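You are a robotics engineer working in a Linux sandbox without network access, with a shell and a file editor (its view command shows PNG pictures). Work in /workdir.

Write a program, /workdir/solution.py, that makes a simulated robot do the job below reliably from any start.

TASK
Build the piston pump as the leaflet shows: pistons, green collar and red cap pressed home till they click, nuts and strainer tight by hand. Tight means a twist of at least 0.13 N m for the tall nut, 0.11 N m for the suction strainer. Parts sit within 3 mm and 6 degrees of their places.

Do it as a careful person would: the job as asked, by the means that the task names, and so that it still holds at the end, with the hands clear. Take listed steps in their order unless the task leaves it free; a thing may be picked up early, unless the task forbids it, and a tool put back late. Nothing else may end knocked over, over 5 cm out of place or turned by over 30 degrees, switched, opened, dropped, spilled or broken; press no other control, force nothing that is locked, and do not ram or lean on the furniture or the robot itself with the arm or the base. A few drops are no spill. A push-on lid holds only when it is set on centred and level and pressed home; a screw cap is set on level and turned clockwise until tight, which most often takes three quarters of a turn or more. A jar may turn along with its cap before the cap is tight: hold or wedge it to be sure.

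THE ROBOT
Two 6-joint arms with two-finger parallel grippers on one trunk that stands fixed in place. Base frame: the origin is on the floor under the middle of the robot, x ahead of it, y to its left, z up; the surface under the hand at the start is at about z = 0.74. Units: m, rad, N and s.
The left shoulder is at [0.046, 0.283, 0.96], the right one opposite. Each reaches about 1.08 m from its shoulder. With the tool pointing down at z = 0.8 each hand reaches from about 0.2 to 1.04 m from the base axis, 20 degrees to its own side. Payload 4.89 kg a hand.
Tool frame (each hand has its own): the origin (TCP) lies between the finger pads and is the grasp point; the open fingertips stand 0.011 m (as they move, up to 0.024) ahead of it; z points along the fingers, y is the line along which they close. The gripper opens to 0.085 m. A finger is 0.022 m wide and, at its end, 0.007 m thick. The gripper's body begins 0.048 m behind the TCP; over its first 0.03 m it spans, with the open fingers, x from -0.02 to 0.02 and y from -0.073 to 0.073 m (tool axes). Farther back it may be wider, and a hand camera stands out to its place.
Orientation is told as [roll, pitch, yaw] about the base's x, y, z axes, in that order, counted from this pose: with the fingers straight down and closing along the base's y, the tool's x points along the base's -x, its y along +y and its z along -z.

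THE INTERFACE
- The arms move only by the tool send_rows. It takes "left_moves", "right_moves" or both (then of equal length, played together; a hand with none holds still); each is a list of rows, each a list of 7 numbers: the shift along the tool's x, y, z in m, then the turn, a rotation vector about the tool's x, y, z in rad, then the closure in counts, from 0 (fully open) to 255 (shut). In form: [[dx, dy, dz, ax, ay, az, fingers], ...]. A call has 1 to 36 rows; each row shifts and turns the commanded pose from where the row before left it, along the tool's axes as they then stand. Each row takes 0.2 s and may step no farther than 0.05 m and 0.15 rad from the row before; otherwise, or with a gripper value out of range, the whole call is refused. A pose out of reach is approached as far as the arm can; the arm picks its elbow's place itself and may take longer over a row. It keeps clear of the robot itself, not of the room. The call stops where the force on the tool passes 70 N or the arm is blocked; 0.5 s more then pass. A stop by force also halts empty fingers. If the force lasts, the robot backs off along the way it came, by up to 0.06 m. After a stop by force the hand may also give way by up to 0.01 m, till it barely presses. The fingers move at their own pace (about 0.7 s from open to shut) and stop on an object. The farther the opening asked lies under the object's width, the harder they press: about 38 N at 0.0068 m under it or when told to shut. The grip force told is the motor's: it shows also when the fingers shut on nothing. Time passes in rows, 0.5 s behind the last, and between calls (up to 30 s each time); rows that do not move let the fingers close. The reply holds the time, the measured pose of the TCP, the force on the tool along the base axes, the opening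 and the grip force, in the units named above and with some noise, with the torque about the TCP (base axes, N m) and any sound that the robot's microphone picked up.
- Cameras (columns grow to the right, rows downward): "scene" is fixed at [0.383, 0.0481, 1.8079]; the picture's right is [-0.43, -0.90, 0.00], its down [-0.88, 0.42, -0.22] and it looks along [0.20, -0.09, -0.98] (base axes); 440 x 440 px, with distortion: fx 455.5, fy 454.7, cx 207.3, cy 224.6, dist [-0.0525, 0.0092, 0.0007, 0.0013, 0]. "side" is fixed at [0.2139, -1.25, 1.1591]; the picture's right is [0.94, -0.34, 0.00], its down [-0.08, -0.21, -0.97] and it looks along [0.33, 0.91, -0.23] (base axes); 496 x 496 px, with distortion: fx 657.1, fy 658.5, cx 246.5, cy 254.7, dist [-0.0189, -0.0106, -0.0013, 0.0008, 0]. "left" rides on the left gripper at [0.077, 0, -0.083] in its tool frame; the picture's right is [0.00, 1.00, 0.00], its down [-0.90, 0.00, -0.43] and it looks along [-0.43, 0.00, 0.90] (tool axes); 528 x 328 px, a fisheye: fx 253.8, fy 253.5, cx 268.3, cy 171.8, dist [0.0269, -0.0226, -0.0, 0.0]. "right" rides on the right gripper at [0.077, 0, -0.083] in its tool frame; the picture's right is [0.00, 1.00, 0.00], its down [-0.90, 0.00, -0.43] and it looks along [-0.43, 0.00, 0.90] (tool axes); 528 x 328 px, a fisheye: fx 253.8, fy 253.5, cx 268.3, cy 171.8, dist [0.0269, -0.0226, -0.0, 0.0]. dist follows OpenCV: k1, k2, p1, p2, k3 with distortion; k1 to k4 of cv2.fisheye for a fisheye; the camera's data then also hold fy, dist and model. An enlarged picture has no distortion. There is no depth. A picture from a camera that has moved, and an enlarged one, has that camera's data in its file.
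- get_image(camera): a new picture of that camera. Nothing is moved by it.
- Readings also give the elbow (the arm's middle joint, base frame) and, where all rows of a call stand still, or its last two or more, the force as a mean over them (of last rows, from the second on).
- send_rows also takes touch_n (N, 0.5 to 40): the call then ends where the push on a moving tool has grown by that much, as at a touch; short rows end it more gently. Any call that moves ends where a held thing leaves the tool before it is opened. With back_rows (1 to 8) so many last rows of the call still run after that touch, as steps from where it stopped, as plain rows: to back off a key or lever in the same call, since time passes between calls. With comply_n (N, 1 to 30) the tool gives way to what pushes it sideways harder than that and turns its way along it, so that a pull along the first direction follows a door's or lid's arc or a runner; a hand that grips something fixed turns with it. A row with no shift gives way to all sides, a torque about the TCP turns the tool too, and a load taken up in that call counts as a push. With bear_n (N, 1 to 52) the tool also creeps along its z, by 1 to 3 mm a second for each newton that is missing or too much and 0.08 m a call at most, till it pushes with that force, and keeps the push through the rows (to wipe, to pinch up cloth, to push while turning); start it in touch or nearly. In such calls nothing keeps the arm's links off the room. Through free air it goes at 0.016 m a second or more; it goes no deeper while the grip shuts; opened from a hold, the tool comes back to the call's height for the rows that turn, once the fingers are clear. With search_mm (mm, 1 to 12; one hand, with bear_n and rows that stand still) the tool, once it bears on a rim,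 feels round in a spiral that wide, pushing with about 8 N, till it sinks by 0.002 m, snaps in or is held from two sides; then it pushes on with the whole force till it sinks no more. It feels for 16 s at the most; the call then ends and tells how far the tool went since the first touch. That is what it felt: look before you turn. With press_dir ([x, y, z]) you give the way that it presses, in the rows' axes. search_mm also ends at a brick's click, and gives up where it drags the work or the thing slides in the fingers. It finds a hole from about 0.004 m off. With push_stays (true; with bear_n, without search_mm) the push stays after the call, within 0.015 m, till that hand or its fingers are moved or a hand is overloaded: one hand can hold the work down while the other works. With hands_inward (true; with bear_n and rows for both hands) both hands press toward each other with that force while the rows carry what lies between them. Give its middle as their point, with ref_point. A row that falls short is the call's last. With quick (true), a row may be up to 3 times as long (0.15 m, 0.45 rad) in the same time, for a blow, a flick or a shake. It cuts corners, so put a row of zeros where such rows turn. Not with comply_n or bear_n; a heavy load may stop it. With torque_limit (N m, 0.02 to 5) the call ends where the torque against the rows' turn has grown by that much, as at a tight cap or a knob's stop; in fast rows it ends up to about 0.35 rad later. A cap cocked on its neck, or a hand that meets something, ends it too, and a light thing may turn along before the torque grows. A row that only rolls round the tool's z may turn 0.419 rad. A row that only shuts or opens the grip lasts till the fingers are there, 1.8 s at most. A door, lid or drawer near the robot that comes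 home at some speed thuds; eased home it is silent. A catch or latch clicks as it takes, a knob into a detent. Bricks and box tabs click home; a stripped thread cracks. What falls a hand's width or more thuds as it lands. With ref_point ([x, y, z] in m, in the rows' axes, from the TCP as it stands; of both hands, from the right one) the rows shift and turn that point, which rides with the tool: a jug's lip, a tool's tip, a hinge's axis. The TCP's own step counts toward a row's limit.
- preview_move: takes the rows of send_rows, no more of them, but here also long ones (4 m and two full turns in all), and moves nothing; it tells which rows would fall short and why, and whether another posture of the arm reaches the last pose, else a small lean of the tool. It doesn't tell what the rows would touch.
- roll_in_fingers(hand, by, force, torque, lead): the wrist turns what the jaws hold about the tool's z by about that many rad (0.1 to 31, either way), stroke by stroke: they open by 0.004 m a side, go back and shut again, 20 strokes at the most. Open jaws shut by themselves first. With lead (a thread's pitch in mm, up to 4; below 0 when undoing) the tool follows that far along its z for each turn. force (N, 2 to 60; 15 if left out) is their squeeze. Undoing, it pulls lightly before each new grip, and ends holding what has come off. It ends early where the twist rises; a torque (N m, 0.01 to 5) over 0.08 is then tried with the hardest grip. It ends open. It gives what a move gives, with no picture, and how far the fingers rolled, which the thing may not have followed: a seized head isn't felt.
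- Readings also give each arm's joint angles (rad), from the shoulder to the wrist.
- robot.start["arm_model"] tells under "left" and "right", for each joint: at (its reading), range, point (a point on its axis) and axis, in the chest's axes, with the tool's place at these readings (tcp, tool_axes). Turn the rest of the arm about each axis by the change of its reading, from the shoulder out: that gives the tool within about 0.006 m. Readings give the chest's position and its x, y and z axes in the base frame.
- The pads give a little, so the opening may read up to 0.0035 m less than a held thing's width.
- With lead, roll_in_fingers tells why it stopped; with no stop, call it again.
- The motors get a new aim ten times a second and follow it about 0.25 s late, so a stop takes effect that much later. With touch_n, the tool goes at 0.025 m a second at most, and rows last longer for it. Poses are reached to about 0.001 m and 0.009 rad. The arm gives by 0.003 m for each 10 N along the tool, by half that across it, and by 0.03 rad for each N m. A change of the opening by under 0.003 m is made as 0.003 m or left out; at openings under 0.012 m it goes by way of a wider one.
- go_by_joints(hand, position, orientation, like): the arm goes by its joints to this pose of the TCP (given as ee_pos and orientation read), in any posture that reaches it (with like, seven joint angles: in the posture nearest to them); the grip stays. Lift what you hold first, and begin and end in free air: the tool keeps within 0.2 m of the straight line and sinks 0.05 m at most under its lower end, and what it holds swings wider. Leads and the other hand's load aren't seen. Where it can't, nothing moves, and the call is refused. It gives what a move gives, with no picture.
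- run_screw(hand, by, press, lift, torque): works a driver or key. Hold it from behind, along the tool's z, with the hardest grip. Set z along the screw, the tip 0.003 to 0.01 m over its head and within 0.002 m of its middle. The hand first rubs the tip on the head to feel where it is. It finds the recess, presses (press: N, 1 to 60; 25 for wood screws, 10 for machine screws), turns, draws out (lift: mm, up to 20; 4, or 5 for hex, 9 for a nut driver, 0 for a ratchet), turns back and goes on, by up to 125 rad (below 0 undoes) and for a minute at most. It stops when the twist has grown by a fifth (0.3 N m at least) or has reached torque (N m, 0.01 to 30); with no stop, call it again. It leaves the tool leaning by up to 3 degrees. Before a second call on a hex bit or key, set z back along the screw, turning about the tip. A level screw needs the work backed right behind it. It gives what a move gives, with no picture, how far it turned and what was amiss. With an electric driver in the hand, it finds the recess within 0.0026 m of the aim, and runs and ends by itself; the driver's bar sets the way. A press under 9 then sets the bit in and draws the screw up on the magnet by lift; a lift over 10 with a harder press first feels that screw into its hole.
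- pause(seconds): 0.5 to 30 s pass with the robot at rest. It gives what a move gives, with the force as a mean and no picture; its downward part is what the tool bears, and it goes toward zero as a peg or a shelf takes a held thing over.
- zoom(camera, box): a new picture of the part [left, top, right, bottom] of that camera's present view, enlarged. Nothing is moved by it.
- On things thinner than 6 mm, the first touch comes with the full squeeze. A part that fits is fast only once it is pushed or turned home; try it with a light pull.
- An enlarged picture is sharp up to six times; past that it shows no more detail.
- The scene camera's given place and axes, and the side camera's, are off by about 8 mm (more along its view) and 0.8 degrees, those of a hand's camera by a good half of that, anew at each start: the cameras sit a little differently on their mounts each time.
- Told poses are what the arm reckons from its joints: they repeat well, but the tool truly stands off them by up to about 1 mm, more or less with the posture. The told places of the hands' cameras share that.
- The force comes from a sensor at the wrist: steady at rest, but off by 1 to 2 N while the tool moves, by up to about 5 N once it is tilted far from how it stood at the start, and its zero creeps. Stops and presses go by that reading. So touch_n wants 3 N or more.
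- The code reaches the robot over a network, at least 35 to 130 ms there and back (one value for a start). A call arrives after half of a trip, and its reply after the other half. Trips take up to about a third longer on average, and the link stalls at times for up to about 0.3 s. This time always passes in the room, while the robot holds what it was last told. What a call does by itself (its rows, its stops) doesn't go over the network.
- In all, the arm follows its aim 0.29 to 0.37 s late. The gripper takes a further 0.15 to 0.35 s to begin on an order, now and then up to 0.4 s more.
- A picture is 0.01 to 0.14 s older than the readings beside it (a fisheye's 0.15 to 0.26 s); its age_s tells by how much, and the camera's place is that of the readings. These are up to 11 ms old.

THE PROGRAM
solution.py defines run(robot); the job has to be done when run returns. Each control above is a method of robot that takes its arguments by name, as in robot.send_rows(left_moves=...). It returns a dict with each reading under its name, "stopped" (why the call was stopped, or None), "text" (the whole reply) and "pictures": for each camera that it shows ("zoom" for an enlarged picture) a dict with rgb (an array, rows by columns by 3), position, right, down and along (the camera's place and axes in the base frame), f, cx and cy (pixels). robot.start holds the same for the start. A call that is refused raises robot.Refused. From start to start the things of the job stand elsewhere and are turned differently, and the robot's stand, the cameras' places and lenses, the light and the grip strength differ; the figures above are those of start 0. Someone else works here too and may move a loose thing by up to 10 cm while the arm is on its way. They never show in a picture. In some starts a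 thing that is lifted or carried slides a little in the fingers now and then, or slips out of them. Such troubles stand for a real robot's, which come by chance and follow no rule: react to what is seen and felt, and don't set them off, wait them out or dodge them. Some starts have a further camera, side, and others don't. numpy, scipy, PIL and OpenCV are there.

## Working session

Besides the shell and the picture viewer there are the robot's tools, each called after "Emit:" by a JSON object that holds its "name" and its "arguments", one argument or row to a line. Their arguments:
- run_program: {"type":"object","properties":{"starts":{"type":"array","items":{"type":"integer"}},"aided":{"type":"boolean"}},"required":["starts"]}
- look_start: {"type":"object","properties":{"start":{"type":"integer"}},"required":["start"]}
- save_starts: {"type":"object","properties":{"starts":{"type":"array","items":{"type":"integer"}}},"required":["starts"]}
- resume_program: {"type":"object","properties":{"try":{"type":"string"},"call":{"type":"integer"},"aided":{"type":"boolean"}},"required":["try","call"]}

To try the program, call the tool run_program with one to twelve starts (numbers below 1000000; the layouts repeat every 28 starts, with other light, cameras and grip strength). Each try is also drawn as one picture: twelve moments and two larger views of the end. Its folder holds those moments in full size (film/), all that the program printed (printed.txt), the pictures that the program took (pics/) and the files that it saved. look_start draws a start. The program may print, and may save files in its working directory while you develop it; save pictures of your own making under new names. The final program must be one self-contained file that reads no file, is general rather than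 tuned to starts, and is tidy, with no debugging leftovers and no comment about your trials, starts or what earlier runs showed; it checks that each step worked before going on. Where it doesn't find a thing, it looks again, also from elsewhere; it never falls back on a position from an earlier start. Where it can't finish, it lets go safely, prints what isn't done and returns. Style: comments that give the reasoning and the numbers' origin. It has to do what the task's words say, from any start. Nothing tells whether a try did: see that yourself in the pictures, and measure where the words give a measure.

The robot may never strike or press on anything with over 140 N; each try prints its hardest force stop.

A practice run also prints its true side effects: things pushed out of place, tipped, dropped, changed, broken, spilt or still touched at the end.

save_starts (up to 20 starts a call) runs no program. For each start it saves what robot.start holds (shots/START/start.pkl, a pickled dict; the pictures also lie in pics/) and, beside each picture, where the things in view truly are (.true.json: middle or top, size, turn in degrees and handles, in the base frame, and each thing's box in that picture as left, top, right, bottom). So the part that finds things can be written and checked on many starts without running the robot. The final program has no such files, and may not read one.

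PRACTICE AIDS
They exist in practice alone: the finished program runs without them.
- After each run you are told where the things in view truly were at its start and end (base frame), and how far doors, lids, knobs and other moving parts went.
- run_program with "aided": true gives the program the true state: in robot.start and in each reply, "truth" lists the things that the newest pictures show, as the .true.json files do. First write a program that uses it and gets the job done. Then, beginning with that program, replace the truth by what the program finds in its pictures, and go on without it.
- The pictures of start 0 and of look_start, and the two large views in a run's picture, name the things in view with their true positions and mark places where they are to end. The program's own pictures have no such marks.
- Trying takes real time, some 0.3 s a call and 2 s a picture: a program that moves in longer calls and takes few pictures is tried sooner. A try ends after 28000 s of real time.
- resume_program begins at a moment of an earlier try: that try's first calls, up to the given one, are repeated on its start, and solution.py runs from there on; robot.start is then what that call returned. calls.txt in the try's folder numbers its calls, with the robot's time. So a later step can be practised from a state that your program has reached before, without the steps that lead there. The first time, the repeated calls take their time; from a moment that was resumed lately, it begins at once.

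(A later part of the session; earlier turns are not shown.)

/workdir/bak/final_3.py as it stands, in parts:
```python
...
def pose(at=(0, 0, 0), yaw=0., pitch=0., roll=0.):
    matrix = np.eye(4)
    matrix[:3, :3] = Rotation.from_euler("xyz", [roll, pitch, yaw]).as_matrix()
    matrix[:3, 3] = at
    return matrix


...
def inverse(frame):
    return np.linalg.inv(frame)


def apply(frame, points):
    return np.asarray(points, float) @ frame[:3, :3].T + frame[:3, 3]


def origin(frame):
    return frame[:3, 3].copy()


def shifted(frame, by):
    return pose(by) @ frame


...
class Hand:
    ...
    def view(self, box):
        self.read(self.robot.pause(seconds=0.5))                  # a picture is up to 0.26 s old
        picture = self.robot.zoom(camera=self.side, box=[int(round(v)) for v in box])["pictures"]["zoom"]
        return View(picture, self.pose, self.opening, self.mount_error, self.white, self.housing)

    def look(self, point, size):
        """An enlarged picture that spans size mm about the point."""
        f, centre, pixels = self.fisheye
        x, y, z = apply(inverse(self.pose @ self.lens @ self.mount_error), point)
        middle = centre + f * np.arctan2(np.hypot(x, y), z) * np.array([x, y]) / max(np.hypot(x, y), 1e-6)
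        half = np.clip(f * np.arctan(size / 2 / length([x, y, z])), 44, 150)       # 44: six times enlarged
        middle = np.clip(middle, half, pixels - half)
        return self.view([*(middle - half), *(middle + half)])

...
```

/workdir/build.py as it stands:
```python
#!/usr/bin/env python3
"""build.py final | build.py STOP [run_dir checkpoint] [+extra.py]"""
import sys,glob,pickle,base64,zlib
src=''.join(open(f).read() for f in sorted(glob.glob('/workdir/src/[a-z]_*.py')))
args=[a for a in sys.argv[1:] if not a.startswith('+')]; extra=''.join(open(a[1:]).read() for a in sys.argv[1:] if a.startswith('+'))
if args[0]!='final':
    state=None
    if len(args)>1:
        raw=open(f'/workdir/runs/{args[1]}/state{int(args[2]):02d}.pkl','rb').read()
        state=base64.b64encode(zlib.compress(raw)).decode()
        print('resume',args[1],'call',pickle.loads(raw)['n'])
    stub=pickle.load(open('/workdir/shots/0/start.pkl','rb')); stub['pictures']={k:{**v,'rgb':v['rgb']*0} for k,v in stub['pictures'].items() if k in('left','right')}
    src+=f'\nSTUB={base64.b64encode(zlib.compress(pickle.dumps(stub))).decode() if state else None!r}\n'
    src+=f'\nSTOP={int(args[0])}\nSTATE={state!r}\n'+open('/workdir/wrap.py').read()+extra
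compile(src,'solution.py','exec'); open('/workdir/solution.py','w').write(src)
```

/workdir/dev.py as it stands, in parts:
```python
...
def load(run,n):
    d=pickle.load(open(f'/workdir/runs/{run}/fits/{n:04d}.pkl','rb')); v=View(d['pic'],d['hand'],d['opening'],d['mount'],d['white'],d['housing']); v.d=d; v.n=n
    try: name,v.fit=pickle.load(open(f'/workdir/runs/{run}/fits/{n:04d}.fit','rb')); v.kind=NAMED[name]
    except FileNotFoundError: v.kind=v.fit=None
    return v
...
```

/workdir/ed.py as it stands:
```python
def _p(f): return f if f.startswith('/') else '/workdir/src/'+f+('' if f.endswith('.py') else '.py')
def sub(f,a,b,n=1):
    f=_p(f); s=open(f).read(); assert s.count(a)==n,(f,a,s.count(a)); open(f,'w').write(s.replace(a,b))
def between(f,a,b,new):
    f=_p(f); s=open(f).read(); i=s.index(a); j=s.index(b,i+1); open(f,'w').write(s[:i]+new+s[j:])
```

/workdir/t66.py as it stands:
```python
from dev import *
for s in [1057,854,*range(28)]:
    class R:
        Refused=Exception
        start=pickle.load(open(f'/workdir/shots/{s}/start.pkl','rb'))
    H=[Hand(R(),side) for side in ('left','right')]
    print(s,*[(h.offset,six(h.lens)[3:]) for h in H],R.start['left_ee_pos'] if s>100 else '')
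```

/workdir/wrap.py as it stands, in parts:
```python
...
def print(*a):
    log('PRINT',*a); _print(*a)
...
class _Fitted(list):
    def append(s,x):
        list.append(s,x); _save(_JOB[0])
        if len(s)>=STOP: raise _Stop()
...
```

```bash
cd /workdir && sed -n 1,140p src/g_cell.py
```

```text
# ------------------------------------------------------------------------- moving about the bench

def thinned(points, step):
    return np.unique(np.round(points / step), axis=0) * step


class Bench:
    """The two hands, and what they know of the things around the housing."""
    GAP = 4.                                     # between a pad and the part, before the fingers close
    # Where to look for parts, from the housing: a first round covers the mat, the rest overlap it.
    SPOTS = ([(x, y) for y in (300, 80, -170, -430) for x in (100, -110)]
             + [(0, y) for y in (-500, -300, 0, 190, 450)] + [(230, y) for y in (350, 100, -150, -420)])

    def __init__(self, robot):
        self.hands = [Hand(robot, "left"), Hand(robot, "right")]
        self.active = self.hands[1]
        self.housing = pose((600, 0, 740))       # until it is found; the task gives the bench's height
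        self.loose, self.fitted = [], []
        self.slots = set(SLOTS)                  # those of the rack that hold a piston
        self.bare, self.snags = np.zeros((0, 3)), np.zeros((0, 3))    # points of free mat; where fingers were stopped
        self.leaflet = None                      # its pose, once it has been seen
        self.vain = []                           # each (kind, point) of a close look that did not find it
        self.album = {}                          # for a spot, the hand that looked at it and what it saw

    # ---- what is in the way

    def pump(self):
        """Points on the housing, its fixture and all that has been fitted, in the housing's axes."""
        fixture = [Shape(6.).polygon(rectangle(-a, a, -a, a), z).points for a, z in ((91, 7.3), (80, 16))]
        return np.vstack([*fixture, HOUSING.points, *[apply(step.place, step.kind.shape.points) for step in self.fitted]])

    def things(self, without=None):
        """The loose things and the pistons in the rack, but for one thing and what that holds."""
        loose = [thing for thing in self.loose if thing is not without]
        return loose + [Thing(PISTON, rack.frame @ SLOTS[y], rack.quality, rack=rack) for rack in loose if rack.kind is RACK for y in self.slots]

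    def known(self, kind):
        return [thing for thing in self.things() if thing.kind is kind]

    def obstacles(self, without=None):
        """Points on top of everything that stands on the bench."""
        return np.vstack([self.snags, apply(self.housing, self.pump()), *[thing.outline for thing in self.things(without)]])

    def solids(self, housing, without=None):
        """The (shape, pose) of the pump's parts and of the loose ones."""
        return [(HOUSING, housing), *[(step.kind.shape, housing @ step.place) for step in self.fitted],
                *[(thing.kind.shape, thing.frame) for thing in self.things(without) if thing.quality > LIKELY]]

    def room(self, frame, opening, obstacles):
        """How far the hand, coming down along its fingers to this pose, keeps from the obstacles. Its outline
        was measured: fingers 22 by 8 mm for the last 6 mm, then 14 thick, widening to the knuckles; camera; body."""
        x, y, z = apply(inverse(frame), obstacles).T
        rise = z + tip_depth(opening)
        fingers = np.max([np.abs(x) - np.interp(rise, [18, 36, 38], [11, 13.5, 19.5]),
                          np.abs(y) - opening / 2 - np.interp(rise, [5.5, 6.5, 26, 48, 75], [8, 14, 14, 31, 42]), -rise,
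                          np.minimum(opening / 2 - self.GAP - np.abs(y), 40 - rise)], axis=0)
        camera = np.max([np.abs(x + 83) - 20, np.abs(y) - 20, 77 - z], axis=0)
        return float(np.min([fingers, camera, np.maximum(np.hypot(x, y) - 58, 80 - z)], initial=99))

    def bumps(self, frame):
        """Whether camera, knuckles, body or wrist come within 5 mm of the bench or the leaflet."""
        corners = [(*corner, z) for box, z in ((rectangle(-103, 0, -20, 20), 77), (rectangle(-20, 20, -70, 70), 50)) for corner in box]
        points = apply(frame, [*corners, *loop(45, 80), *loop(50, 150), *loop(60, 220)])
        hits = points[:, 2] < self.housing[2, 3] + 5
        if self.leaflet is not None:
            x, y, z = apply(inverse(self.leaflet), points).T
            hits |= (x > z * CARD_LEAN - 6) & (np.abs(y) < CARD_HALF + 5) & (z < CARD_TOP + 5)
        return hits.any()

    def strain(self, hand, frame, opening=0., obstacles=None):
        """How awkward a pose is for the hand; infinite if it cannot be taken."""
        spare, twist = hand.posture(frame)
        spare = min(spare, hand.spare_reach(shifted(frame, UP * 50)))
        # Leaning far over towards the robot, the forearm would come down to the bench.
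        folded = tilt_of(frame) > 35 * DEG and frame[0, 2] < 0.49 * np.sin(tilt_of(frame))
        if spare < 3 or abs(twist) > hand.WOUND + 3 * DEG or folded or hand.cramped(frame) or self.bumps(frame):
            return np.inf
        room = 8 if obstacles is None else min(self.room(frame, opening, obstacles), 8)
        ease = min(spare, hand.ARM - 165 - spare, 100) - 500 * hand.has_balked(frame)
        return np.inf if room < 0 else 8 - room + 2 - ease / 50 + 0.5 * abs(twist) + 0.3 * abs(yaw_of(frame))

    def around(self, point, without=None):
        """The obstacles near a point, continued down to the bench for the sake of a leaning hand."""
        tops = self.obstacles(without)
        tops = tops[np.linalg.norm((tops - point)[:, :2], axis=1) < 330]
        points = np.vstack([tops, *[thinned(tops, 3) - UP * depth for depth in range(15, 120, 15)]])
        return points[points[:, 2] > self.housing[2, 3]]

    def travel(self, hand, goal):
        """Up, across and down, no higher than what stands on the way asks for."""
        hang, spread = 25, 75 + 300 * np.sin(max(tilt_of(hand.aim), tilt_of(goal)))
        if hand.load:
            hang, spread = max(32, length(origin(hand.load.frame))), spread + hand.load.kind.radius
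        here, there = origin(hand.aim), origin(goal)
        corners = []
        for end in (here, there) if self.leaflet is not None and abs(here[1] - there[1]) > 100 else ():
            behind = apply(inverse(self.leaflet), end)[0] + 60
            if behind > 0:                       # a place beside the leaflet is left and entered from the front
                corners.append(end - behind * self.leaflet[:3, 0])
        route = [here, *corners, there]
        passed = np.vstack([np.linspace(a, b, 30) for a, b in zip(route, route[1:])])
        tops = self.obstacles()
        near = cKDTree(passed[:, :2]).query(tops[:, :2])[0] < spread
        height = max(tops[near, 2].max(initial=self.housing[2, 3]) + hang + 12, min(here[2], there[2]))
        legs = [hand.aim]
        for point, turned in zip(route, [hand.aim] * (len(route) - 1) + [goal]):
            legs.append(hand.within_reach(shifted(turned, np.r_[point[:2], max(point[2], height)] - origin(turned)), 3))
        legs[-1:] = [*hand.detour(*legs[-2:]), legs[-1]]
        hand.move(*[b for a, b in zip(legs, legs[1:] + [goal]) if not np.allclose(a, b, atol=0.01)] or [goal])

    def rest(self, hand):
        """Sends a hand out of the way, high up on its own side."""
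        aside = pose((400, hand.sign * 550, 1050))
        if length(origin(hand.aim) - origin(aside)) > 20:
            self.travel(hand, aside)

    def use(self, hand):
        self.rest(self.hands[hand is self.hands[0]])
        self.active = hand
        if hand.housing is not None:             # the two arms' reckonings differ by up to 3 mm
            self.housing = hand.housing

    def nearest_hand(self, frame):
        """The hand in use if it gets there with ease, else the one that has more reach to spare."""
        return max(self.hands, key=lambda hand: min(hand.spare_reach(frame), 100) + 30 * (hand is self.active)
                   + min(hand.sign * frame[1, 3] + 150, 0))

    # ---- looking

    def calibrate(self):
        """Finds the housing, and has each hand look at it from five sides."""
        right, found = self.hands[1], None
        self.use(right)
        for x, y in ((560, -100), (560, 150), (560, -350), (400, -100)):
            right.move(right.within_reach(pose((x, y, 1110))))
            found = find_housing(right.view((148, 0, 388, 240)), self.housing[2, 3])
            if found is not None:
                break
        else:
```

```bash
cd /workdir && cat > solution.py <<'E'
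def run(robot):
    import numpy as np
    from scipy.spatial.transform import Rotation as R
    def off(tag, r, p, side):
        Rm=R.from_euler('xyz',r[side+'_orientation']).as_matrix()
        print(tag,side,r['time_s'],np.round((np.array(p['position'])-np.array(r[side+'_ee_pos']))*1000-Rm@[-77,0,83],2),r[side+'_ee_pos'],p['position'])
    for s in ('left','right'): off('start',robot.start,robot.start['pictures'][s],s)
    for k in range(3):
        s='left'
        r=robot.pause(seconds=0.5)
        g=robot.zoom(camera=s,box=[200,100,300,200])
        off('pause',r,g['pictures']['zoom'],s)
        if k==0: print(list(g))
        if k==0: robot.send_rows(left_moves=[[0.0,0.03,0,0,0,0,0]]*3)
        if k==1: robot.send_rows(left_moves=[[-0.03,0.0,0.02,0,0,0.14,0]]*5)
E
```

```text
(no output)
```

Emit:
{"name": "run_program", "arguments": {
  "starts": [1057]
}}

```text
start 1057: the program ran to its end; ended at 7 s after 8 calls; force stops 0; side effects: none; picture: runs/064_start1057/film.png
truly, at the start (base frame, m): main bearing middle [0.672, 0.297, 0.746], turned 11.0 degrees; camshaft middle [0.788, -0.1, 0.772], turned 81.0 degrees; cam bearing middle [0.506, -0.013, 0.747], turned -164.0 degrees; pump element middle [0.734, 0.133, 0.753], turned 167.0 degrees; transfer tube middle [0.937, -0.217, 0.755], turned 42.0 degrees; pump element middle [0.551, 0.085, 0.753], turned -147.0 degrees; transfer tube middle [0.501, -0.205, 0.755], turned 109.0 degrees; pump element middle [0.561, 0.234, 0.753], turned -159.0 degrees; transfer tube middle [0.531, -0.068, 0.755], turned -54.0 degrees; collector ring middle [0.574, -0.446, 0.755], turned -87.0 degrees; sprung piston middle [0.785, 0.266, 0.758], turned -90.0 degrees; tall nut middle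 [0.733, -0.193, 0.762], turned -107.0 degrees; sprung piston middle [0.785, 0.22, 0.758], turned -90.0 degrees; tall nut middle [0.727, -0.241, 0.762], turned -105.0 degrees; sprung piston middle [0.785, 0.174, 0.758], turned -90.0 degrees; tall nut middle [0.679, -0.223, 0.762], turned -98.0 degrees
truly, at the end (base frame, m): main bearing middle [0.672, 0.297, 0.746], turned 11.0 degrees; camshaft middle [0.788, -0.1, 0.772], turned 81.0 degrees; cam bearing middle [0.506, -0.013, 0.747], turned -164.0 degrees; pump element middle [0.734, 0.133, 0.753], turned 167.0 degrees; transfer tube middle [0.937, -0.217, 0.755], turned 42.0 degrees; pump element middle [0.551, 0.085, 0.753], turned -147.0 degrees; transfer tube middle [0.501, -0.205, 0.755], turned 109.0 degrees; pump element middle [0.561, 0.234, 0.753], turned -159.0 degrees; transfer tube middle [0.531, -0.068, 0.755], turned -54.0 degrees; collector ring middle [0.574, -0.446, 0.755], turned -87.0 degrees; sprung piston middle [0.785, 0.266, 0.758], turned -90.0 degrees; tall nut middle [0.733, -0.193, 0.762], turned -107.0 degrees; sprung piston middle [0.785, 0.22, 0.758], turned -90.0 degrees; tall nut middle [0.727, -0.241, 0.762], turned -105.0 degrees; sprung piston middle [0.785, 0.174, 0.758], turned -90.0 degrees; tall nut middle [0.679, -0.223, 0.762], turned -98.0 degrees
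start left 0.0 [ 2.97 -1.15 -8.35] [0.5314, 0.3609, 1.024] [0.4572 0.3599 1.0985]
start right 0.0 [ 0.4  1.4 -0. ] [0.547, -0.1213, 1.0783] [ 0.4704 -0.1199  1.1613]
pause left 1.2 [ 2.97 -1.15 -8.35] [0.5313, 0.361, 1.024] [0.4571 0.36   1.0985]
['stopped', 'text', '5.06 times; it has an f, cx and cy of its own', 'pictures']
pause left 3.6 [ 3.07 -1.25 -8.45] [0.5313, 0.4511, 1.024] [0.4572 0.45   1.0984]
pause left 6.5 [ 2.39 -3.16 -8.47] [0.6724, 0.4102, 0.9241] [0.6157 0.4568 0.9984]
```

```bash
cd /workdir && cp bak/final_3.py solution.py; cat $(ls -d runs/*_start1057 | tail -1)/printed.txt
```

```text
start left 0.0 [ 2.97 -1.15 -8.35] [0.5314, 0.3609, 1.024] [0.4572 0.3599 1.0985]
start right 0.0 [ 0.4  1.4 -0. ] [0.547, -0.1213, 1.0783] [ 0.4704 -0.1199  1.1613]
pause left 1.2 [ 2.97 -1.15 -8.35] [0.5313, 0.361, 1.024] [0.4571 0.36   1.0985]
['stopped', 'text', '5.06 times; it has an f, cx and cy of its own', 'pictures']
pause left 3.6 [ 3.07 -1.25 -8.45] [0.5313, 0.4511, 1.024] [0.4572 0.45   1.0984]
pause left 6.5 [ 2.39 -3.16 -8.47] [0.6724, 0.4102, 0.9241] [0.6157 0.4568 0.9984]
```

```bash
cd /workdir && sed -n 140,175p src/g_cell.py; grep -n "^def calibrate\|^def .*mount\|^class View" -A48 src/c_vision.py src/d_finding.py | cut -d- -f3- | head -150; python3 t66.py
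```

```text
        else:
            raise Trouble("the housing was not found")
        self.housing = found
        for hand in self.hands[::-1]:
            self.use(hand)
            middle, views = apply(self.housing, UP * DECK), []
            for yaw, slant, distance in ((0, 25.5, 240), (0, 0, 240), (75, 25.5, 220), (0, 35, 320), (-75, 25.5, 220)):
                self.travel(hand, hand.facing(middle, distance, yaw * DEG, slant * DEG))
                views.append(hand.look(middle, 190))
            hand.mount_error, hand.housing, share = calibrate(views, self.housing)
            if share < 0.6:
                raise Trouble(f"the {hand.side} camera could not be calibrated")
            deck = apply(hand.housing, np.vstack([loop(radius, DECK, 20) for radius in (30, 38, 45)]))
            hand.white = np.nanmedian(np.vstack([view.colours(deck) for view in views]), axis=0)
            self.housing = hand.housing

    def overlook(self, spot, hand=None):
        """A picture of 0.36 m of the bench about a spot, told from the housing; with the hand that took it."""
        point = origin(self.housing) + (*spot, 0)
        # The hand stays upright, 0.32 m over the bench, and never goes farther ahead than the housing's rim.
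        frame = pose(point + (min(-8, 60 - spot[0]), 0, 320))
        hand = hand or self.nearest_hand(frame)
        self.use(hand)
        self.travel(hand, hand.within_reach(frame))
        hand.open_to(85)
        return hand, hand.look(point, 360)

    def survey(self, spot, kinds, thorough=True):
        """Notes what rests on mat and tray about a spot; if thorough, also faint matches and parts that have
        fallen over."""
        hand, view = self.overlook(spot, self.album.get(spot, [None])[0])
        others = [thing.outline for thing in self.things() if (thing.rack or thing.kind not in [*kinds, TRAY]) and thing.quality > LIKELY]
        things = [thing for thing in things_in(view, kinds, [apply(hand.housing, self.pump()), *others], thorough)
                  if thing.quality > (FAINT if thorough else LIKELY) and self.worth_a_look(thing.kind, thing.middle)]
        self.loose = distinct(self.loose + things)
        self.bare = thinned(np.vstack([self.bare, free_mat(view)]), (30, 30, 20))
src/c_vision.py:10:class View:
    """An enlarged (so undistorted) picture of a hand camera."""

    def __init__(self, picture, hand_pose, opening, mount_error, white, housing):
        self.rgb = picture["rgb"].astype(np.float32)
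        self.smooth = cv2.GaussianBlur(self.rgb, (0, 0), 0.8)
        self.f, self.centre = picture["f"], np.array([picture["cx"], picture["cy"]])
        self.told = camera_of(picture)
        self.hand_pose, self.white, self.housing = hand_pose, white, housing
        self.fingers = [(finger_shape(opening), hand_pose)]
        self.fields = {}
        self.correct(mount_error)

    def correct(self, mount_error):
        self.camera = self.told @ mount_error
        self.eye = origin(self.camera)

    def project(self, points):
        q = (points - self.eye) @ self.camera[:3, :3]
        return self.centre + self.f * q[..., :2] / np.maximum(q[..., 2:], 1)

    def project_edges(self, points, tangents):
        """The edges' pixels and their normals in the picture."""
        pixels = self.project(points)
        along = self.project(points + 0.1 * tangents) - pixels
        return pixels, np.c_[along[:, 1], -along[:, 0]] / np.linalg.norm(along, axis=1)[:, None]

    def holds(self, points, margin=4):
        pixels = self.project(points)
        return ((pixels > margin) & (pixels < np.array(self.rgb.shape[1::-1]) - 1 - margin)).all(axis=-1)

    def on_level(self, pixels, z):
        """The points at height z that these pixels show."""
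        rays = np.append((pixels - self.centre) / self.f, np.ones_like(pixels[..., :1]), axis=-1) @ self.camera[:3, :3].T
        return self.eye + rays * (z - self.eye[2]) / rays[..., 2:]

    def pixel_size(self, point):
        return length(point - self.eye) / self.f

    @property
    def scale(self):
        """The size of a pixel on the bench, in the picture's middle."""
        return self.pixel_size(self.on_level(np.array(self.rgb.shape[1::-1]) / 2, self.housing[2, 3]))

    def colours(self, points):
        """White-balanced colours at these points; NaN outside the picture."""
        pixels = self.project(points).astype(np.float32).reshape(-1, points.shape[-2], 2)
        found = cv2.remap(self.smooth, pixels, None, cv2.INTER_LINEAR, borderValue=(np.nan,) * 3)
        return found.reshape(points.shape) / self.white

src/d_finding.py:242:def calibrate(views, housing):
    """The error of a camera's mount and the housing's pose, such that all views of it agree; with the
    share of its edges that they then show."""
    def place(x, view):
        view.correct(nudge(x[:6]))
        return shifted(housing, x[6:9]) @ pose(yaw=x[9])

    def misfit(x):
        return np.concatenate([(view.project(apply(place(x * leeway, view), marks)) - pixels).ravel()
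                               for view, pixels in zip(views, seen)] + [3 * x])
    marks, seen, leeway = HOUSING.points[::10], [], np.array([5, 5, 8, 0.01, 0.01, 0.01, 20, 20, 20, 0.05])
    for view in views:                           # each view by itself gives a first answer
        frames = [shifted(housing, UP * dz) @ pose(yaw=yaw) for dz in span(15, 3) for yaw in span(3 * DEG, 1.5 * DEG)]
        frame = scan(view, HOUSING, frames, grid(24, 1.5), 1.5, most=250)[0][1]
        seen.append(view.project(apply(refine(view, HOUSING, frame, [3, 3, 3, 0.02, 0.02, 0.02])[1], marks)))
    first = least_squares(misfit, np.zeros(10), loss="soft_l1").x * leeway
    x, share = adjust(views, HOUSING, lambda x, view: place(first + x, view), leeway, (3, 2, 2, 2))
    return nudge((first + x)[:6]), place(first + x, views[0]), share
1057 (array([ 2.97, -1.15, -8.35]), array([ 90.02,  -0.03, 154.53])) (array([0.4, 1.4, 0. ]), array([ 90.  ,  -0.05, 154.46])) [0.5314, 0.3609, 1.024]
854 (array([-1.13,  0.92, -1.55]), array([ 89.9 ,   0.07, 154.62])) (array([ 1.38, -0.4 ,  0.28]), array([ 89.98,  -0.01, 154.63])) [0.5229, 0.204, 1.0549]
0 (array([ 1.07,  0.65, -1.05]), array([ 90.09,   0.02, 154.51])) (array([-0.6, -0.5,  0.3]), array([ 90.07,  -0.02, 154.48])) 
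1 (array([ 1. , -0.5, -1.1]), array([ 89.94,  -0.01, 154.56])) (array([-0.9 , -0.03,  0.4 ]), array([ 89.94,   0.03, 154.56])) 
2 (array([ 1.8,  0.4, -1.6]), array([ 90.07,  -0.02, 154.48])) (array([-1.5, -0.3,  0.4]), array([ 90.04,  -0.01, 154.48])) 
3 (array([-0.6, -0.8, -1.2]), array([ 89.85,  -0.05, 154.6 ])) (array([1.  , 0.78, 0.4 ]), array([ 89.79,  -0.09, 154.62])) 
4 (array([ 1.1 ,  1.35, -2.  ]), array([ 89.85,   0.  , 154.48])) (array([-0.7, -1.4,  0. ]), array([ 89.92,  -0.03, 154.53])) 
5 (array([ 1.47,  0.47, -1.45]), array([ 90.09,  -0.02, 154.52])) (array([-1. , -0.8,  0. ]), array([ 90.04,  -0.01, 154.48])) 
6 (array([-0.9,  0.8, -1.2]), array([ 90.05,   0.02, 154.49])) (array([ 1.27, -0.39, -0.15]), array([ 90.06,   0.03, 154.55])) 
7 (array([-1.1 , -0.92, -1.7 ]), array([ 90.  ,  -0.03, 154.44])) (array([ 1.57,  0.8 , -0.05]), array([ 89.93,  -0.  , 154.51])) 
8 (array([-1.33,  0.  , -1.45]), array([ 89.95,  -0.01, 154.67])) (array([1.67, 0.28, 0.35]), array([ 89.98,  -0.01, 154.63])) 
9 (array([ 0.9 , -0.89, -4.8 ]), array([ 90.04,   0.02, 154.54])) (array([ 0.73,  0.73, -0.05]), array([ 89.99,  -0.07, 154.48])) 
10 (array([-1. , -0.9, -1.6]), array([ 90.  ,   0.06, 154.46])) (array([1.  , 0.79, 0.3 ]), array([ 89.98,   0.06, 154.45])) 
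11 (array([ 1.7, -0.7, -1.7]), array([ 89.94,  -0.01, 154.58])) (array([-0.9,  0.6,  0. ]), array([ 89.9 ,  -0.01, 154.58])) 
12 (array([ 2. ,  0.2, -1.9]), array([ 89.99,   0.03, 154.62])) (array([-1.2 , -0.35, -0.1 ]), array([ 90.07,   0.02, 154.63])) 
13 (array([-1. , -0.5, -1.2]), array([ 89.98,  -0.06, 154.54])) (array([ 0.8 ,  0.88, -0.3 ]), array([ 89.99,  -0.06, 154.47])) 
14 (array([-0.6,  1.6, -1.8]), array([ 90.03,   0.07, 154.35])) (array([ 1.17, -1.03,  0.05]), array([ 90.01,   0.06, 154.47])) 
15 (array([ 1.2, -1.1, -1.7]), array([ 90.03,  -0.04, 154.47])) (array([-0.9,  0.8,  0. ]), array([ 90.01,  -0.03, 154.47])) 
16 (array([ 1.4, -0.3, -1. ]), array([ 90.  ,   0.01, 154.51])) (array([-1.  , -0.05,  0.2 ]), array([ 90.08,   0.02, 154.51])) 
17 (array([ 1.87, -0.2 , -1.85]), array([ 89.94,   0.06, 154.58])) (array([-1.27, -0.02, -0.15]), array([ 89.98,  -0.07, 154.54])) 
18 (array([ 1.5, -0.4, -1.3]), array([ 89.95,   0.04, 154.44])) (array([-1.2, -0.1, -0.1]), array([ 89.93,  -0.01, 154.42])) 
19 (array([ 0.7, -1.8, -1.6]), array([ 90.04,   0.03, 154.56])) (array([-0.4,  1.4,  0. ]), array([ 90.02,  -0.  , 154.52])) 
20 (array([-0.63, -0.4 , -1.05]), array([ 90.04,  -0.01, 154.62])) (array([1.1 , 0.57, 0.2 ]), array([ 90.03,   0.02, 154.59])) 
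21 (array([-0.1, -1.5, -1.5]), array([ 89.99,  -0.01, 154.53])) (array([0.1, 1.3, 0.5]), array([ 89.94,  -0.02, 154.55])) 
22 (array([-0.5, -1.4, -1.8]), array([ 89.94,   0.01, 154.5 ])) (array([0.2, 1.5, 0. ]), array([ 89.93,  -0.  , 154.5 ])) 
23 (array([-0.6,  0.9, -1.2]), array([ 90.03,   0.05, 154.53])) (array([ 0.57, -0.63,  0.05]), array([ 90.02,  -0.04, 154.58])) 
24 (array([ 1.6 , -0.25, -1.5 ]), array([ 90.06,  -0.03, 154.51])) (array([-1.1,  0.1,  0. ]), array([ 89.98,  -0.06, 154.5 ])) 
25 (array([ 0.33,  1.18, -1.35]), array([ 90.02,   0.  , 154.51])) (array([-0.4, -1.2,  0.1]), array([ 90.05,   0.01, 154.59])) 
26 (array([-0.6,  1.4, -1.4]), array([ 89.88,  -0.01, 154.51])) (array([ 0.93, -0.45, -0.05]), array([ 89.93,   0.03, 154.5 ])) 
27 (array([-1.53,  0.  , -1.95]), array([ 90.08,   0.13, 154.46])) (array([1.6, 0. , 0.2]), array([ 90.09,   0.13, 154.39])) 
```

```bash
cd /workdir && python3 - <<'E'
from ed import *
sub('e_hand','''    def look(self, point, size):
''','''    def align(self, views):
        """A camera may also sit ahead of its usual place, along its view, which is no error of the TCP. That
        share of the offset turns with the hand, so views from several sides, the last from here, tell it."""
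        gaps = np.concatenate([origin(view.told) - apply(view.hand_pose, self.CAMERA) for view in views])
        causes = np.vstack([np.c_[np.eye(3), view.told[:3, 2]] for view in views])
        *shift, ahead = np.linalg.lstsq(causes, gaps, rcond=None)[0]
        if abs(ahead) > 1.5:                     # less than that is lost in the rounding of the readings
            self.offset = self.offset + shift
            self.aim, self.pose = shifted(self.aim, shift), shifted(self.pose, shift)
            self.lens = inverse(self.pose) @ views[-1].told

    def look(self, point, size):
''')
sub('g_cell','''                views.append(hand.look(middle, 190))
''','''                views.append(hand.look(middle, 190))
            hand.align(views)
''')
E
./build.py final; grep -n "^def shifted" -A6 solution.py; grep -n "CAMERA" solution.py; diff bak/final_3.py solution.py
cat > t67.py <<'E'
import pickle,numpy as np,types
import solution as S
class R:
    Refused=Exception
    start=pickle.load(open('/workdir/shots/1057/start.pkl','rb'))
h=S.Hand(R(),'left'); print(h.offset,h.lens[:3,3])
rot=h.lens.copy(); rot[:3,3]=0
views=[]
for ee,yaw,cam in (([0.5313,0.361,1.024],-0.002,[0.4571,0.36,1.0985]),([0.5313,0.4511,1.024],-0.002,[0.4572,0.45,1.0984]),([0.6724,0.4102,0.9241],-0.702,[0.6157,0.4568,0.9984])):
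    p=S.pose(np.array(ee)*1000+h.offset,yaw,-0.002,0); t=p@rot; t[:3,3]=np.array(cam)*1000
    views.append(types.SimpleNamespace(told=t,hand_pose=p))
h.pose=h.aim=views[-1].hand_pose
h.align(views); print(h.offset,h.lens[:3,3],h.pose[:3,3],h.aim[:3,3],type(h.offset))
E
python3 t67.py; cp solution.py bak/final_4.py; cp -r src bak/src_n; md5sum solution.py
```

```text
51:def shifted(frame, by):
52-    return pose(by) @ frame
53-
54-
55-def yaw_of(frame):
56-    return np.arctan2(frame[1, 0], frame[0, 0])
57-
921:    CAMERA = (-77, 0, 83)
932:        self.offset = origin(camera_of(picture)) - apply(self.pose, self.CAMERA)
1115:        gaps = np.concatenate([origin(view.told) - apply(view.hand_pose, self.CAMERA) for view in views])
1111a1112,1122
>     def align(self, views):
>         """A camera may also sit ahead of its usual place, along its view, which is no error of the TCP. That
>         share of the offset turns with the hand, so views from several sides, the last from here, tell it."""
>         gaps = np.concatenate([origin(view.told) - apply(view.hand_pose, self.CAMERA) for view in views])
>         causes = np.vstack([np.c_[np.eye(3), view.told[:3, 2]] for view in views])
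>         *shift, ahead = np.linalg.lstsq(causes, gaps, rcond=None)[0]
>         if abs(ahead) > 1.5:                     # less than that is lost in the rounding of the readings
>             self.offset = self.offset + shift
>             self.aim, self.pose = shifted(self.aim, shift), shifted(self.pose, shift)
>             self.lens = inverse(self.pose) @ views[-1].told
> 
1421a1433
>             hand.align(views)
[ 2.96569156 -1.15433159 -8.3458341 ] [-77.   0.  83.]
[-0.17242907 -1.19709847 -1.82160366] [-7.38741504e+01 -6.87667048e-03  7.62695044e+01] [672.22757093 409.00290153 922.27839634] [672.22757093 409.00290153 922.27839634] <class 'numpy.ndarray'>
f0d8c3b832a69e0db4f9537e928a4716  solution.py
```

```bash
cd /workdir && grep -n "while " solution.py; md5sum solution.py
```

```text
938:        self.load = None                         # the Grip, while it holds a part
1013:        """Poses to go by if the direct way would leave the arm's reach, as a leaning hand's may while it turns."""
1710:            while not self.known(kind) and searches < 2:
1739:    SEATED = 0.3                                 # N m: more than a part takes while it still turns
1859:        while thread.turned < step.run - 1.8 and stalls < 3:
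f0d8c3b832a69e0db4f9537e928a4716  solution.py
```

Emit:
{"name": "run_program", "arguments": {
  "starts": [1057,1145,1174,1203,1232]
}}

```text
start 1057: the program ran to its end; ended at 1397 s after 777 calls; force stops 0; side effects: none; picture: runs/065_start1057/film.png
truly, at the start (base frame, m): main bearing middle [0.672, 0.297, 0.746], turned 11.0 degrees; camshaft middle [0.788, -0.1, 0.772], turned 81.0 degrees; cam bearing middle [0.506, -0.013, 0.747], turned -164.0 degrees; pump element middle [0.734, 0.133, 0.753], turned 167.0 degrees; transfer tube middle [0.937, -0.217, 0.755], turned 42.0 degrees; pump element middle [0.551, 0.085, 0.753], turned -147.0 degrees; transfer tube middle [0.501, -0.205, 0.755], turned 109.0 degrees; pump element middle [0.561, 0.234, 0.753], turned -159.0 degrees; transfer tube middle [0.531, -0.068, 0.755], turned -54.0 degrees; collector ring middle [0.574, -0.446, 0.755], turned -87.0 degrees; sprung piston middle [0.785, 0.266, 0.758], turned -90.0 degrees; tall nut middle [0.733, -0.193, 0.762], turned -107.0 degrees; sprung piston middle [0.785, 0.22, 0.758], turned -90.0 degrees; tall nut middle [0.727, -0.241, 0.762], turned -105.0 degrees; sprung piston middle [0.785, 0.174, 0.758], turned -90.0 degrees; tall nut middle [0.679, -0.223, 0.762], turned -98.0 degrees
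truly, at the end (base frame, m): main bearing middle [0.685, -0.015, 0.773], turned 10.0 degrees; camshaft middle [0.685, -0.017, 0.789], turned -90.0 degrees; cam bearing middle [0.684, -0.017, 0.788], turned 165.0 degrees; pump element middle [0.736, -0.015, 0.787], turned -172.0 degrees; transfer tube middle [0.663, -0.053, 0.808], turned 12.0 degrees; pump element middle [0.659, 0.029, 0.787], turned -55.0 degrees; transfer tube middle [0.663, 0.023, 0.808], turned 153.0 degrees; pump element middle [0.659, -0.059, 0.787], turned 64.0 degrees; transfer tube middle [0.729, -0.015, 0.808], turned -24.0 degrees; collector ring middle [0.685, -0.016, 0.829], turned -90.0 degrees; sprung piston middle [0.721, -0.015, 0.788], turned -90.0 degrees; tall nut middle [0.631, -0.027, 0.833], turned 14.0 degrees; sprung piston middle [0.667, 0.016, 0.788], turned 30.0 degrees; tall nut middle [0.712, 0.033, 0.833], turned 36.0 degrees; sprung piston middle [0.667, -0.046, 0.788], turned 150.0 degrees; tall nut middle [0.712, -0.063, 0.833], turned 19.0 degrees
The pump is built.

start 1145: the program ran to its end; ended at 1506 s after 823 calls; force stops 0; side effects: none; picture: runs/065_start1145/film.png
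truly, at the start (base frame, m): main bearing middle [0.349, -0.013, 0.746], turned 15.0 degrees; camshaft middle [0.623, -0.038, 0.772], turned 171.0 degrees; cam bearing middle [0.456, 0.339, 0.747], turned 47.0 degrees; pump element middle [0.536, 0.12, 0.753], turned -154.0 degrees; transfer tube middle [0.639, 0.012, 0.755], turned -159.0 degrees; pump element middle [0.334, 0.135, 0.753], turned 180.0 degrees; transfer tube middle [0.64, -0.284, 0.755], turned -71.0 degrees; pump element middle [0.399, 0.136, 0.753], turned -175.0 degrees; transfer tube middle [0.347, -0.131, 0.755], turned -87.0 degrees; collector ring middle [0.474, -0.56, 0.755], turned -18.0 degrees; sprung piston middle [0.585, 0.216, 0.758], turned -90.0 degrees; tall nut middle [0.516, -0.271, 0.762], turned -73.0 degrees; sprung piston middle [0.585, 0.17, 0.758], turned -90.0 degrees; tall nut middle [0.454, -0.233, 0.77], turned -96.0 degrees; sprung piston middle [0.585, 0.124, 0.758], turned -90.0 degrees; tall nut middle [0.456, -0.296, 0.766], turned -98.0 degrees
truly, at the end (base frame, m): main bearing middle [0.484, -0.065, 0.773], turned -16.0 degrees; camshaft middle [0.485, -0.068, 0.789], turned -91.0 degrees; cam bearing middle [0.485, -0.068, 0.788], turned 4.0 degrees; pump element middle [0.536, -0.065, 0.787], turned -171.0 degrees; transfer tube middle [0.463, -0.104, 0.808], turned -174.0 degrees; pump element middle [0.459, -0.11, 0.787], turned 60.0 degrees; transfer tube middle [0.529, -0.065, 0.808], turned -80.0 degrees; pump element middle [0.459, -0.021, 0.787], turned -52.0 degrees; transfer tube middle [0.463, -0.027, 0.808], turned -101.0 degrees; collector ring middle [0.485, -0.066, 0.829], turned -90.0 degrees; sprung piston middle [0.467, -0.097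, 0.788], turned 150.0 degrees; tall nut middle [0.512, -0.018, 0.833], turned 156.0 degrees; sprung piston middle [0.467, -0.034, 0.788], turned 30.0 degrees; tall nut middle [0.512, -0.113, 0.833], turned 23.0 degrees; sprung piston middle [0.521, -0.065, 0.788], turned -90.0 degrees; tall nut middle [0.431, -0.077, 0.833], turned 11.0 degrees
Attempt 1: the collector ring is not in the fingers as it should be.
The pump is built.

start 1174: the program ran to its end; ended at 1323 s after 769 calls; force stops 0; side effects: none; picture: runs/065_start1174/film.png
truly, at the start (base frame, m): main bearing middle [0.512, -0.191, 0.746], turned -88.0 degrees; camshaft middle [0.578, -0.465, 0.772], turned -175.0 degrees; cam bearing middle [0.478, -0.089, 0.747], turned -107.0 degrees; pump element middle [0.692, -0.005, 0.753], turned -164.0 degrees; transfer tube middle [0.432, -0.347, 0.755], turned -126.0 degrees; pump element middle [0.57, 0.016, 0.753], turned 178.0 degrees; transfer tube middle [0.521, -0.262, 0.755], turned 154.0 degrees; pump element middle [0.598, 0.175, 0.753], turned -151.0 degrees; transfer tube middle [0.631, -0.532, 0.755], turned 158.0 degrees; collector ring middle [0.742, -0.589, 0.755], turned -166.0 degrees; sprung piston middle [0.735, 0.166, 0.758], turned -90.0 degrees; tall nut middle [0.603, -0.282, 0.77], turned -90.0 degrees; sprung piston middle [0.735, 0.12, 0.758], turned -90.0 degrees; tall nut middle [0.67, -0.359, 0.762], turned -117.0 degrees; sprung piston middle [0.735, 0.074, 0.758], turned -90.0 degrees; tall nut middle [0.624, -0.362, 0.762], turned -101.0 degrees
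truly, at the end (base frame, m): main bearing middle [0.635, -0.115, 0.773], turned -85.0 degrees; camshaft middle [0.635, -0.117, 0.789], turned -91.0 degrees; cam bearing middle [0.635, -0.117, 0.788], turned -121.0 degrees; pump element middle [0.61, -0.159, 0.787], turned 58.0 degrees; transfer tube middle [0.614, -0.077, 0.808], turned -125.0 degrees; pump element middle [0.61, -0.07, 0.787], turned -55.0 degrees; transfer tube middle [0.679, -0.115, 0.808], turned -166.0 degrees; pump element middle [0.686, -0.115, 0.787], turned -170.0 degrees; transfer tube middle [0.614, -0.153, 0.808], turned 173.0 degrees; collector ring middle [0.636, -0.115, 0.829], turned -90.0 degrees; sprung piston middle [0.618, -0.146, 0.788], turned 149.0 degrees; tall nut middle [0.581, -0.126, 0.833], turned 63.0 degrees; sprung piston middle [0.618, -0.083, 0.788], turned 31.0 degrees; tall nut middle [0.663, -0.067, 0.833], turned 29.0 degrees; sprung piston middle [0.671, -0.115, 0.788], turned -90.0 degrees; tall nut middle [0.663, -0.162, 0.833], turned 16.0 degrees
Attempt 1: the main bearing is not in the fingers as it should be.
The pump is built.

start 1203: the program ran to its end; ended at 1300 s after 756 calls; force stops 0; side effects: none; picture: runs/065_start1203/film.png
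truly, at the start (base frame, m): main bearing middle [0.58, -0.066, 0.746], turned -83.0 degrees; camshaft middle [0.805, -0.368, 0.772], turned -139.0 degrees; cam bearing middle [0.614, 0.022, 0.747], turned -122.0 degrees; pump element middle [0.713, -0.008, 0.753], turned 146.0 degrees; transfer tube middle [0.616, -0.593, 0.755], turned 4.0 degrees; pump element middle [0.693, -0.084, 0.753], turned -141.0 degrees; transfer tube middle [0.515, -0.3, 0.755], turned 166.0 degrees; pump element middle [0.607, 0.092, 0.753], turned 163.0 degrees; transfer tube middle [0.819, -0.272, 0.755], turned 15.0 degrees; collector ring middle [0.895, -0.648, 0.755], turned 122.0 degrees; sprung piston middle [0.785, 0.066, 0.758], turned -90.0 degrees; tall nut middle [0.723, -0.392, 0.762], turned -81.0 degrees; sprung piston middle [0.785, 0.02, 0.758], turned -90.0 degrees; tall nut middle [0.68, -0.422, 0.762], turned -112.0 degrees; sprung piston middle [0.785, -0.026, 0.758], turned -90.0 degrees; tall nut middle [0.726, -0.441, 0.762], turned -89.0 degrees
truly, at the end (base frame, m): main bearing middle [0.686, -0.215, 0.773], turned -97.0 degrees; camshaft middle [0.686, -0.217, 0.789], turned -91.0 degrees; cam bearing middle [0.686, -0.217, 0.788], turned -152.0 degrees; pump element middle [0.66, -0.259, 0.787], turned 61.0 degrees; transfer tube middle [0.664, -0.253, 0.808], turned 33.0 degrees; pump element middle [0.736, -0.215, 0.787], turned -173.0 degrees; transfer tube middle [0.664, -0.177, 0.808], turned 167.0 degrees; pump element middle [0.66, -0.17, 0.787], turned -53.0 degrees; transfer tube middle [0.729, -0.215, 0.808], turned 15.0 degrees; collector ring middle [0.686, -0.215, 0.829], turned -90.0 degrees; sprung piston middle [0.668, -0.246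, 0.788], turned 150.0 degrees; tall nut middle [0.713, -0.262, 0.833], turned 61.0 degrees; sprung piston middle [0.667, -0.183, 0.788], turned 30.0 degrees; tall nut middle [0.632, -0.226, 0.833], turned -15.0 degrees; sprung piston middle [0.721, -0.214, 0.788], turned -90.0 degrees; tall nut middle [0.713, -0.167, 0.833], turned 18.0 degrees
The pump is built.

start 1232: the program ran to its end; ended at 1390 s after 777 calls; force stops 0; side effects: none; picture: runs/065_start1232/film.png
truly, at the start (base frame, m): main bearing middle [0.609, 0.325, 0.746], turned -16.0 degrees; camshaft middle [0.755, -0.184, 0.772], turned -125.0 degrees; cam bearing middle [0.463, 0.159, 0.747], turned 38.0 degrees; pump element middle [0.506, 0.086, 0.753], turned 172.0 degrees; transfer tube middle [0.571, -0.22, 0.755], turned -106.0 degrees; pump element middle [0.664, 0.154, 0.753], turned -174.0 degrees; transfer tube middle [0.557, -0.333, 0.755], turned 67.0 degrees; pump element middle [0.695, 0.322, 0.753], turned -163.0 degrees; transfer tube middle [0.765, -0.295, 0.755], turned -46.0 degrees; collector ring middle [0.687, -0.418, 0.755], turned -175.0 degrees; sprung piston middle [0.735, 0.266, 0.758], turned -90.0 degrees; tall nut middle [0.644, -0.224, 0.762], turned -84.0 degrees; sprung piston middle [0.735, 0.22, 0.758], turned -90.0 degrees; tall nut middle [0.688, -0.212, 0.762], turned -84.0 degrees; sprung piston middle [0.735, 0.174, 0.758], turned -90.0 degrees; tall nut middle [0.641, -0.275, 0.762], turned -88.0 degrees
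truly, at the end (base frame, m): main bearing middle [0.635, -0.015, 0.773], turned -16.0 degrees; camshaft middle [0.635, -0.016, 0.789], turned -91.0 degrees; cam bearing middle [0.635, -0.016, 0.788], turned -7.0 degrees; pump element middle [0.609, -0.059, 0.787], turned 54.0 degrees; transfer tube middle [0.613, -0.053, 0.808], turned -105.0 degrees; pump element middle [0.686, -0.015, 0.787], turned -171.0 degrees; transfer tube middle [0.614, 0.023, 0.808], turned 67.0 degrees; pump element middle [0.61, 0.029, 0.787], turned -55.0 degrees; transfer tube middle [0.679, -0.015, 0.808], turned -46.0 degrees; collector ring middle [0.635, -0.015, 0.829], turned -90.0 degrees; sprung piston middle [0.671, -0.015, 0.788], turned -90.0 degrees; tall nut middle [0.663, 0.033, 0.833], turned 156.0 degrees; sprung piston middle [0.618, 0.016, 0.788], turned 31.0 degrees; tall nut middle [0.581, -0.026, 0.833], turned 70.0 degrees; sprung piston middle [0.617, -0.046, 0.788], turned 150.0 degrees; tall nut middle [0.663, -0.062, 0.833], turned 140.0 degrees
The pump is built.
```

```bash
cd /workdir && cat endview.py; python3 endview.py 065_start1057 065_start1145 065_start1174 065_start1203 065_start1232 && cp v/end.png v/end_065.png; python3 endview.py 061_start970 061_start999 061_start1028 061_start1087 061_start1116 && cp v/end.png v/end_061.png; for r in 061_start970 061_start999 061_start1028 061_start1087 061_start1116; do echo $r; cat runs/$r/printed.txt; done; md5sum solution.py runs/065_start1145/solution.py
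```

```text
import sys,glob,cv2,numpy as np
ims=[]
for r in sys.argv[1:]:
    fs=sorted(glob.glob(f'runs/{r}/pics/*_zoom.png'),key=lambda f:int(f.split('/')[-1].split('_')[0]))
    im=cv2.resize(cv2.imread(fs[-2]),(560,560),interpolation=cv2.INTER_CUBIC); cv2.putText(im,r,(5,22),0,.7,(0,255,255),2); ims.append(im)
while len(ims)%2: ims.append(ims[0]*0)
cv2.imwrite('v/end.png',np.vstack([np.hstack(ims[i:i+2]) for i in range(0,len(ims),2)]))
061_start970
The pump is built.
061_start999
Attempt 1: the pump element is not in the fingers as it should be.
Attempt 1: the sprung piston is not in the fingers as it should be.
Attempt 1: the fingers met something on their way to the sprung piston.
Attempt 1: the tall nut is not in the fingers as it should be.
Attempt 1: the red cap is no longer where it was.
The pump is built.
061_start1028
Attempt 1: the main bearing is no longer where it was.
The pump is built.
061_start1087
Attempt 1: the pump element is not in the fingers as it should be.
Attempt 1: the pump element is not in the fingers as it should be.
Attempt 1: the camshaft is not in the fingers as it should be.
The pump is built.
061_start1116
The pump is built.
f0d8c3b832a69e0db4f9537e928a4716  solution.py
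f0d8c3b832a69e0db4f9537e928a4716  runs/065_start1145/solution.py
```

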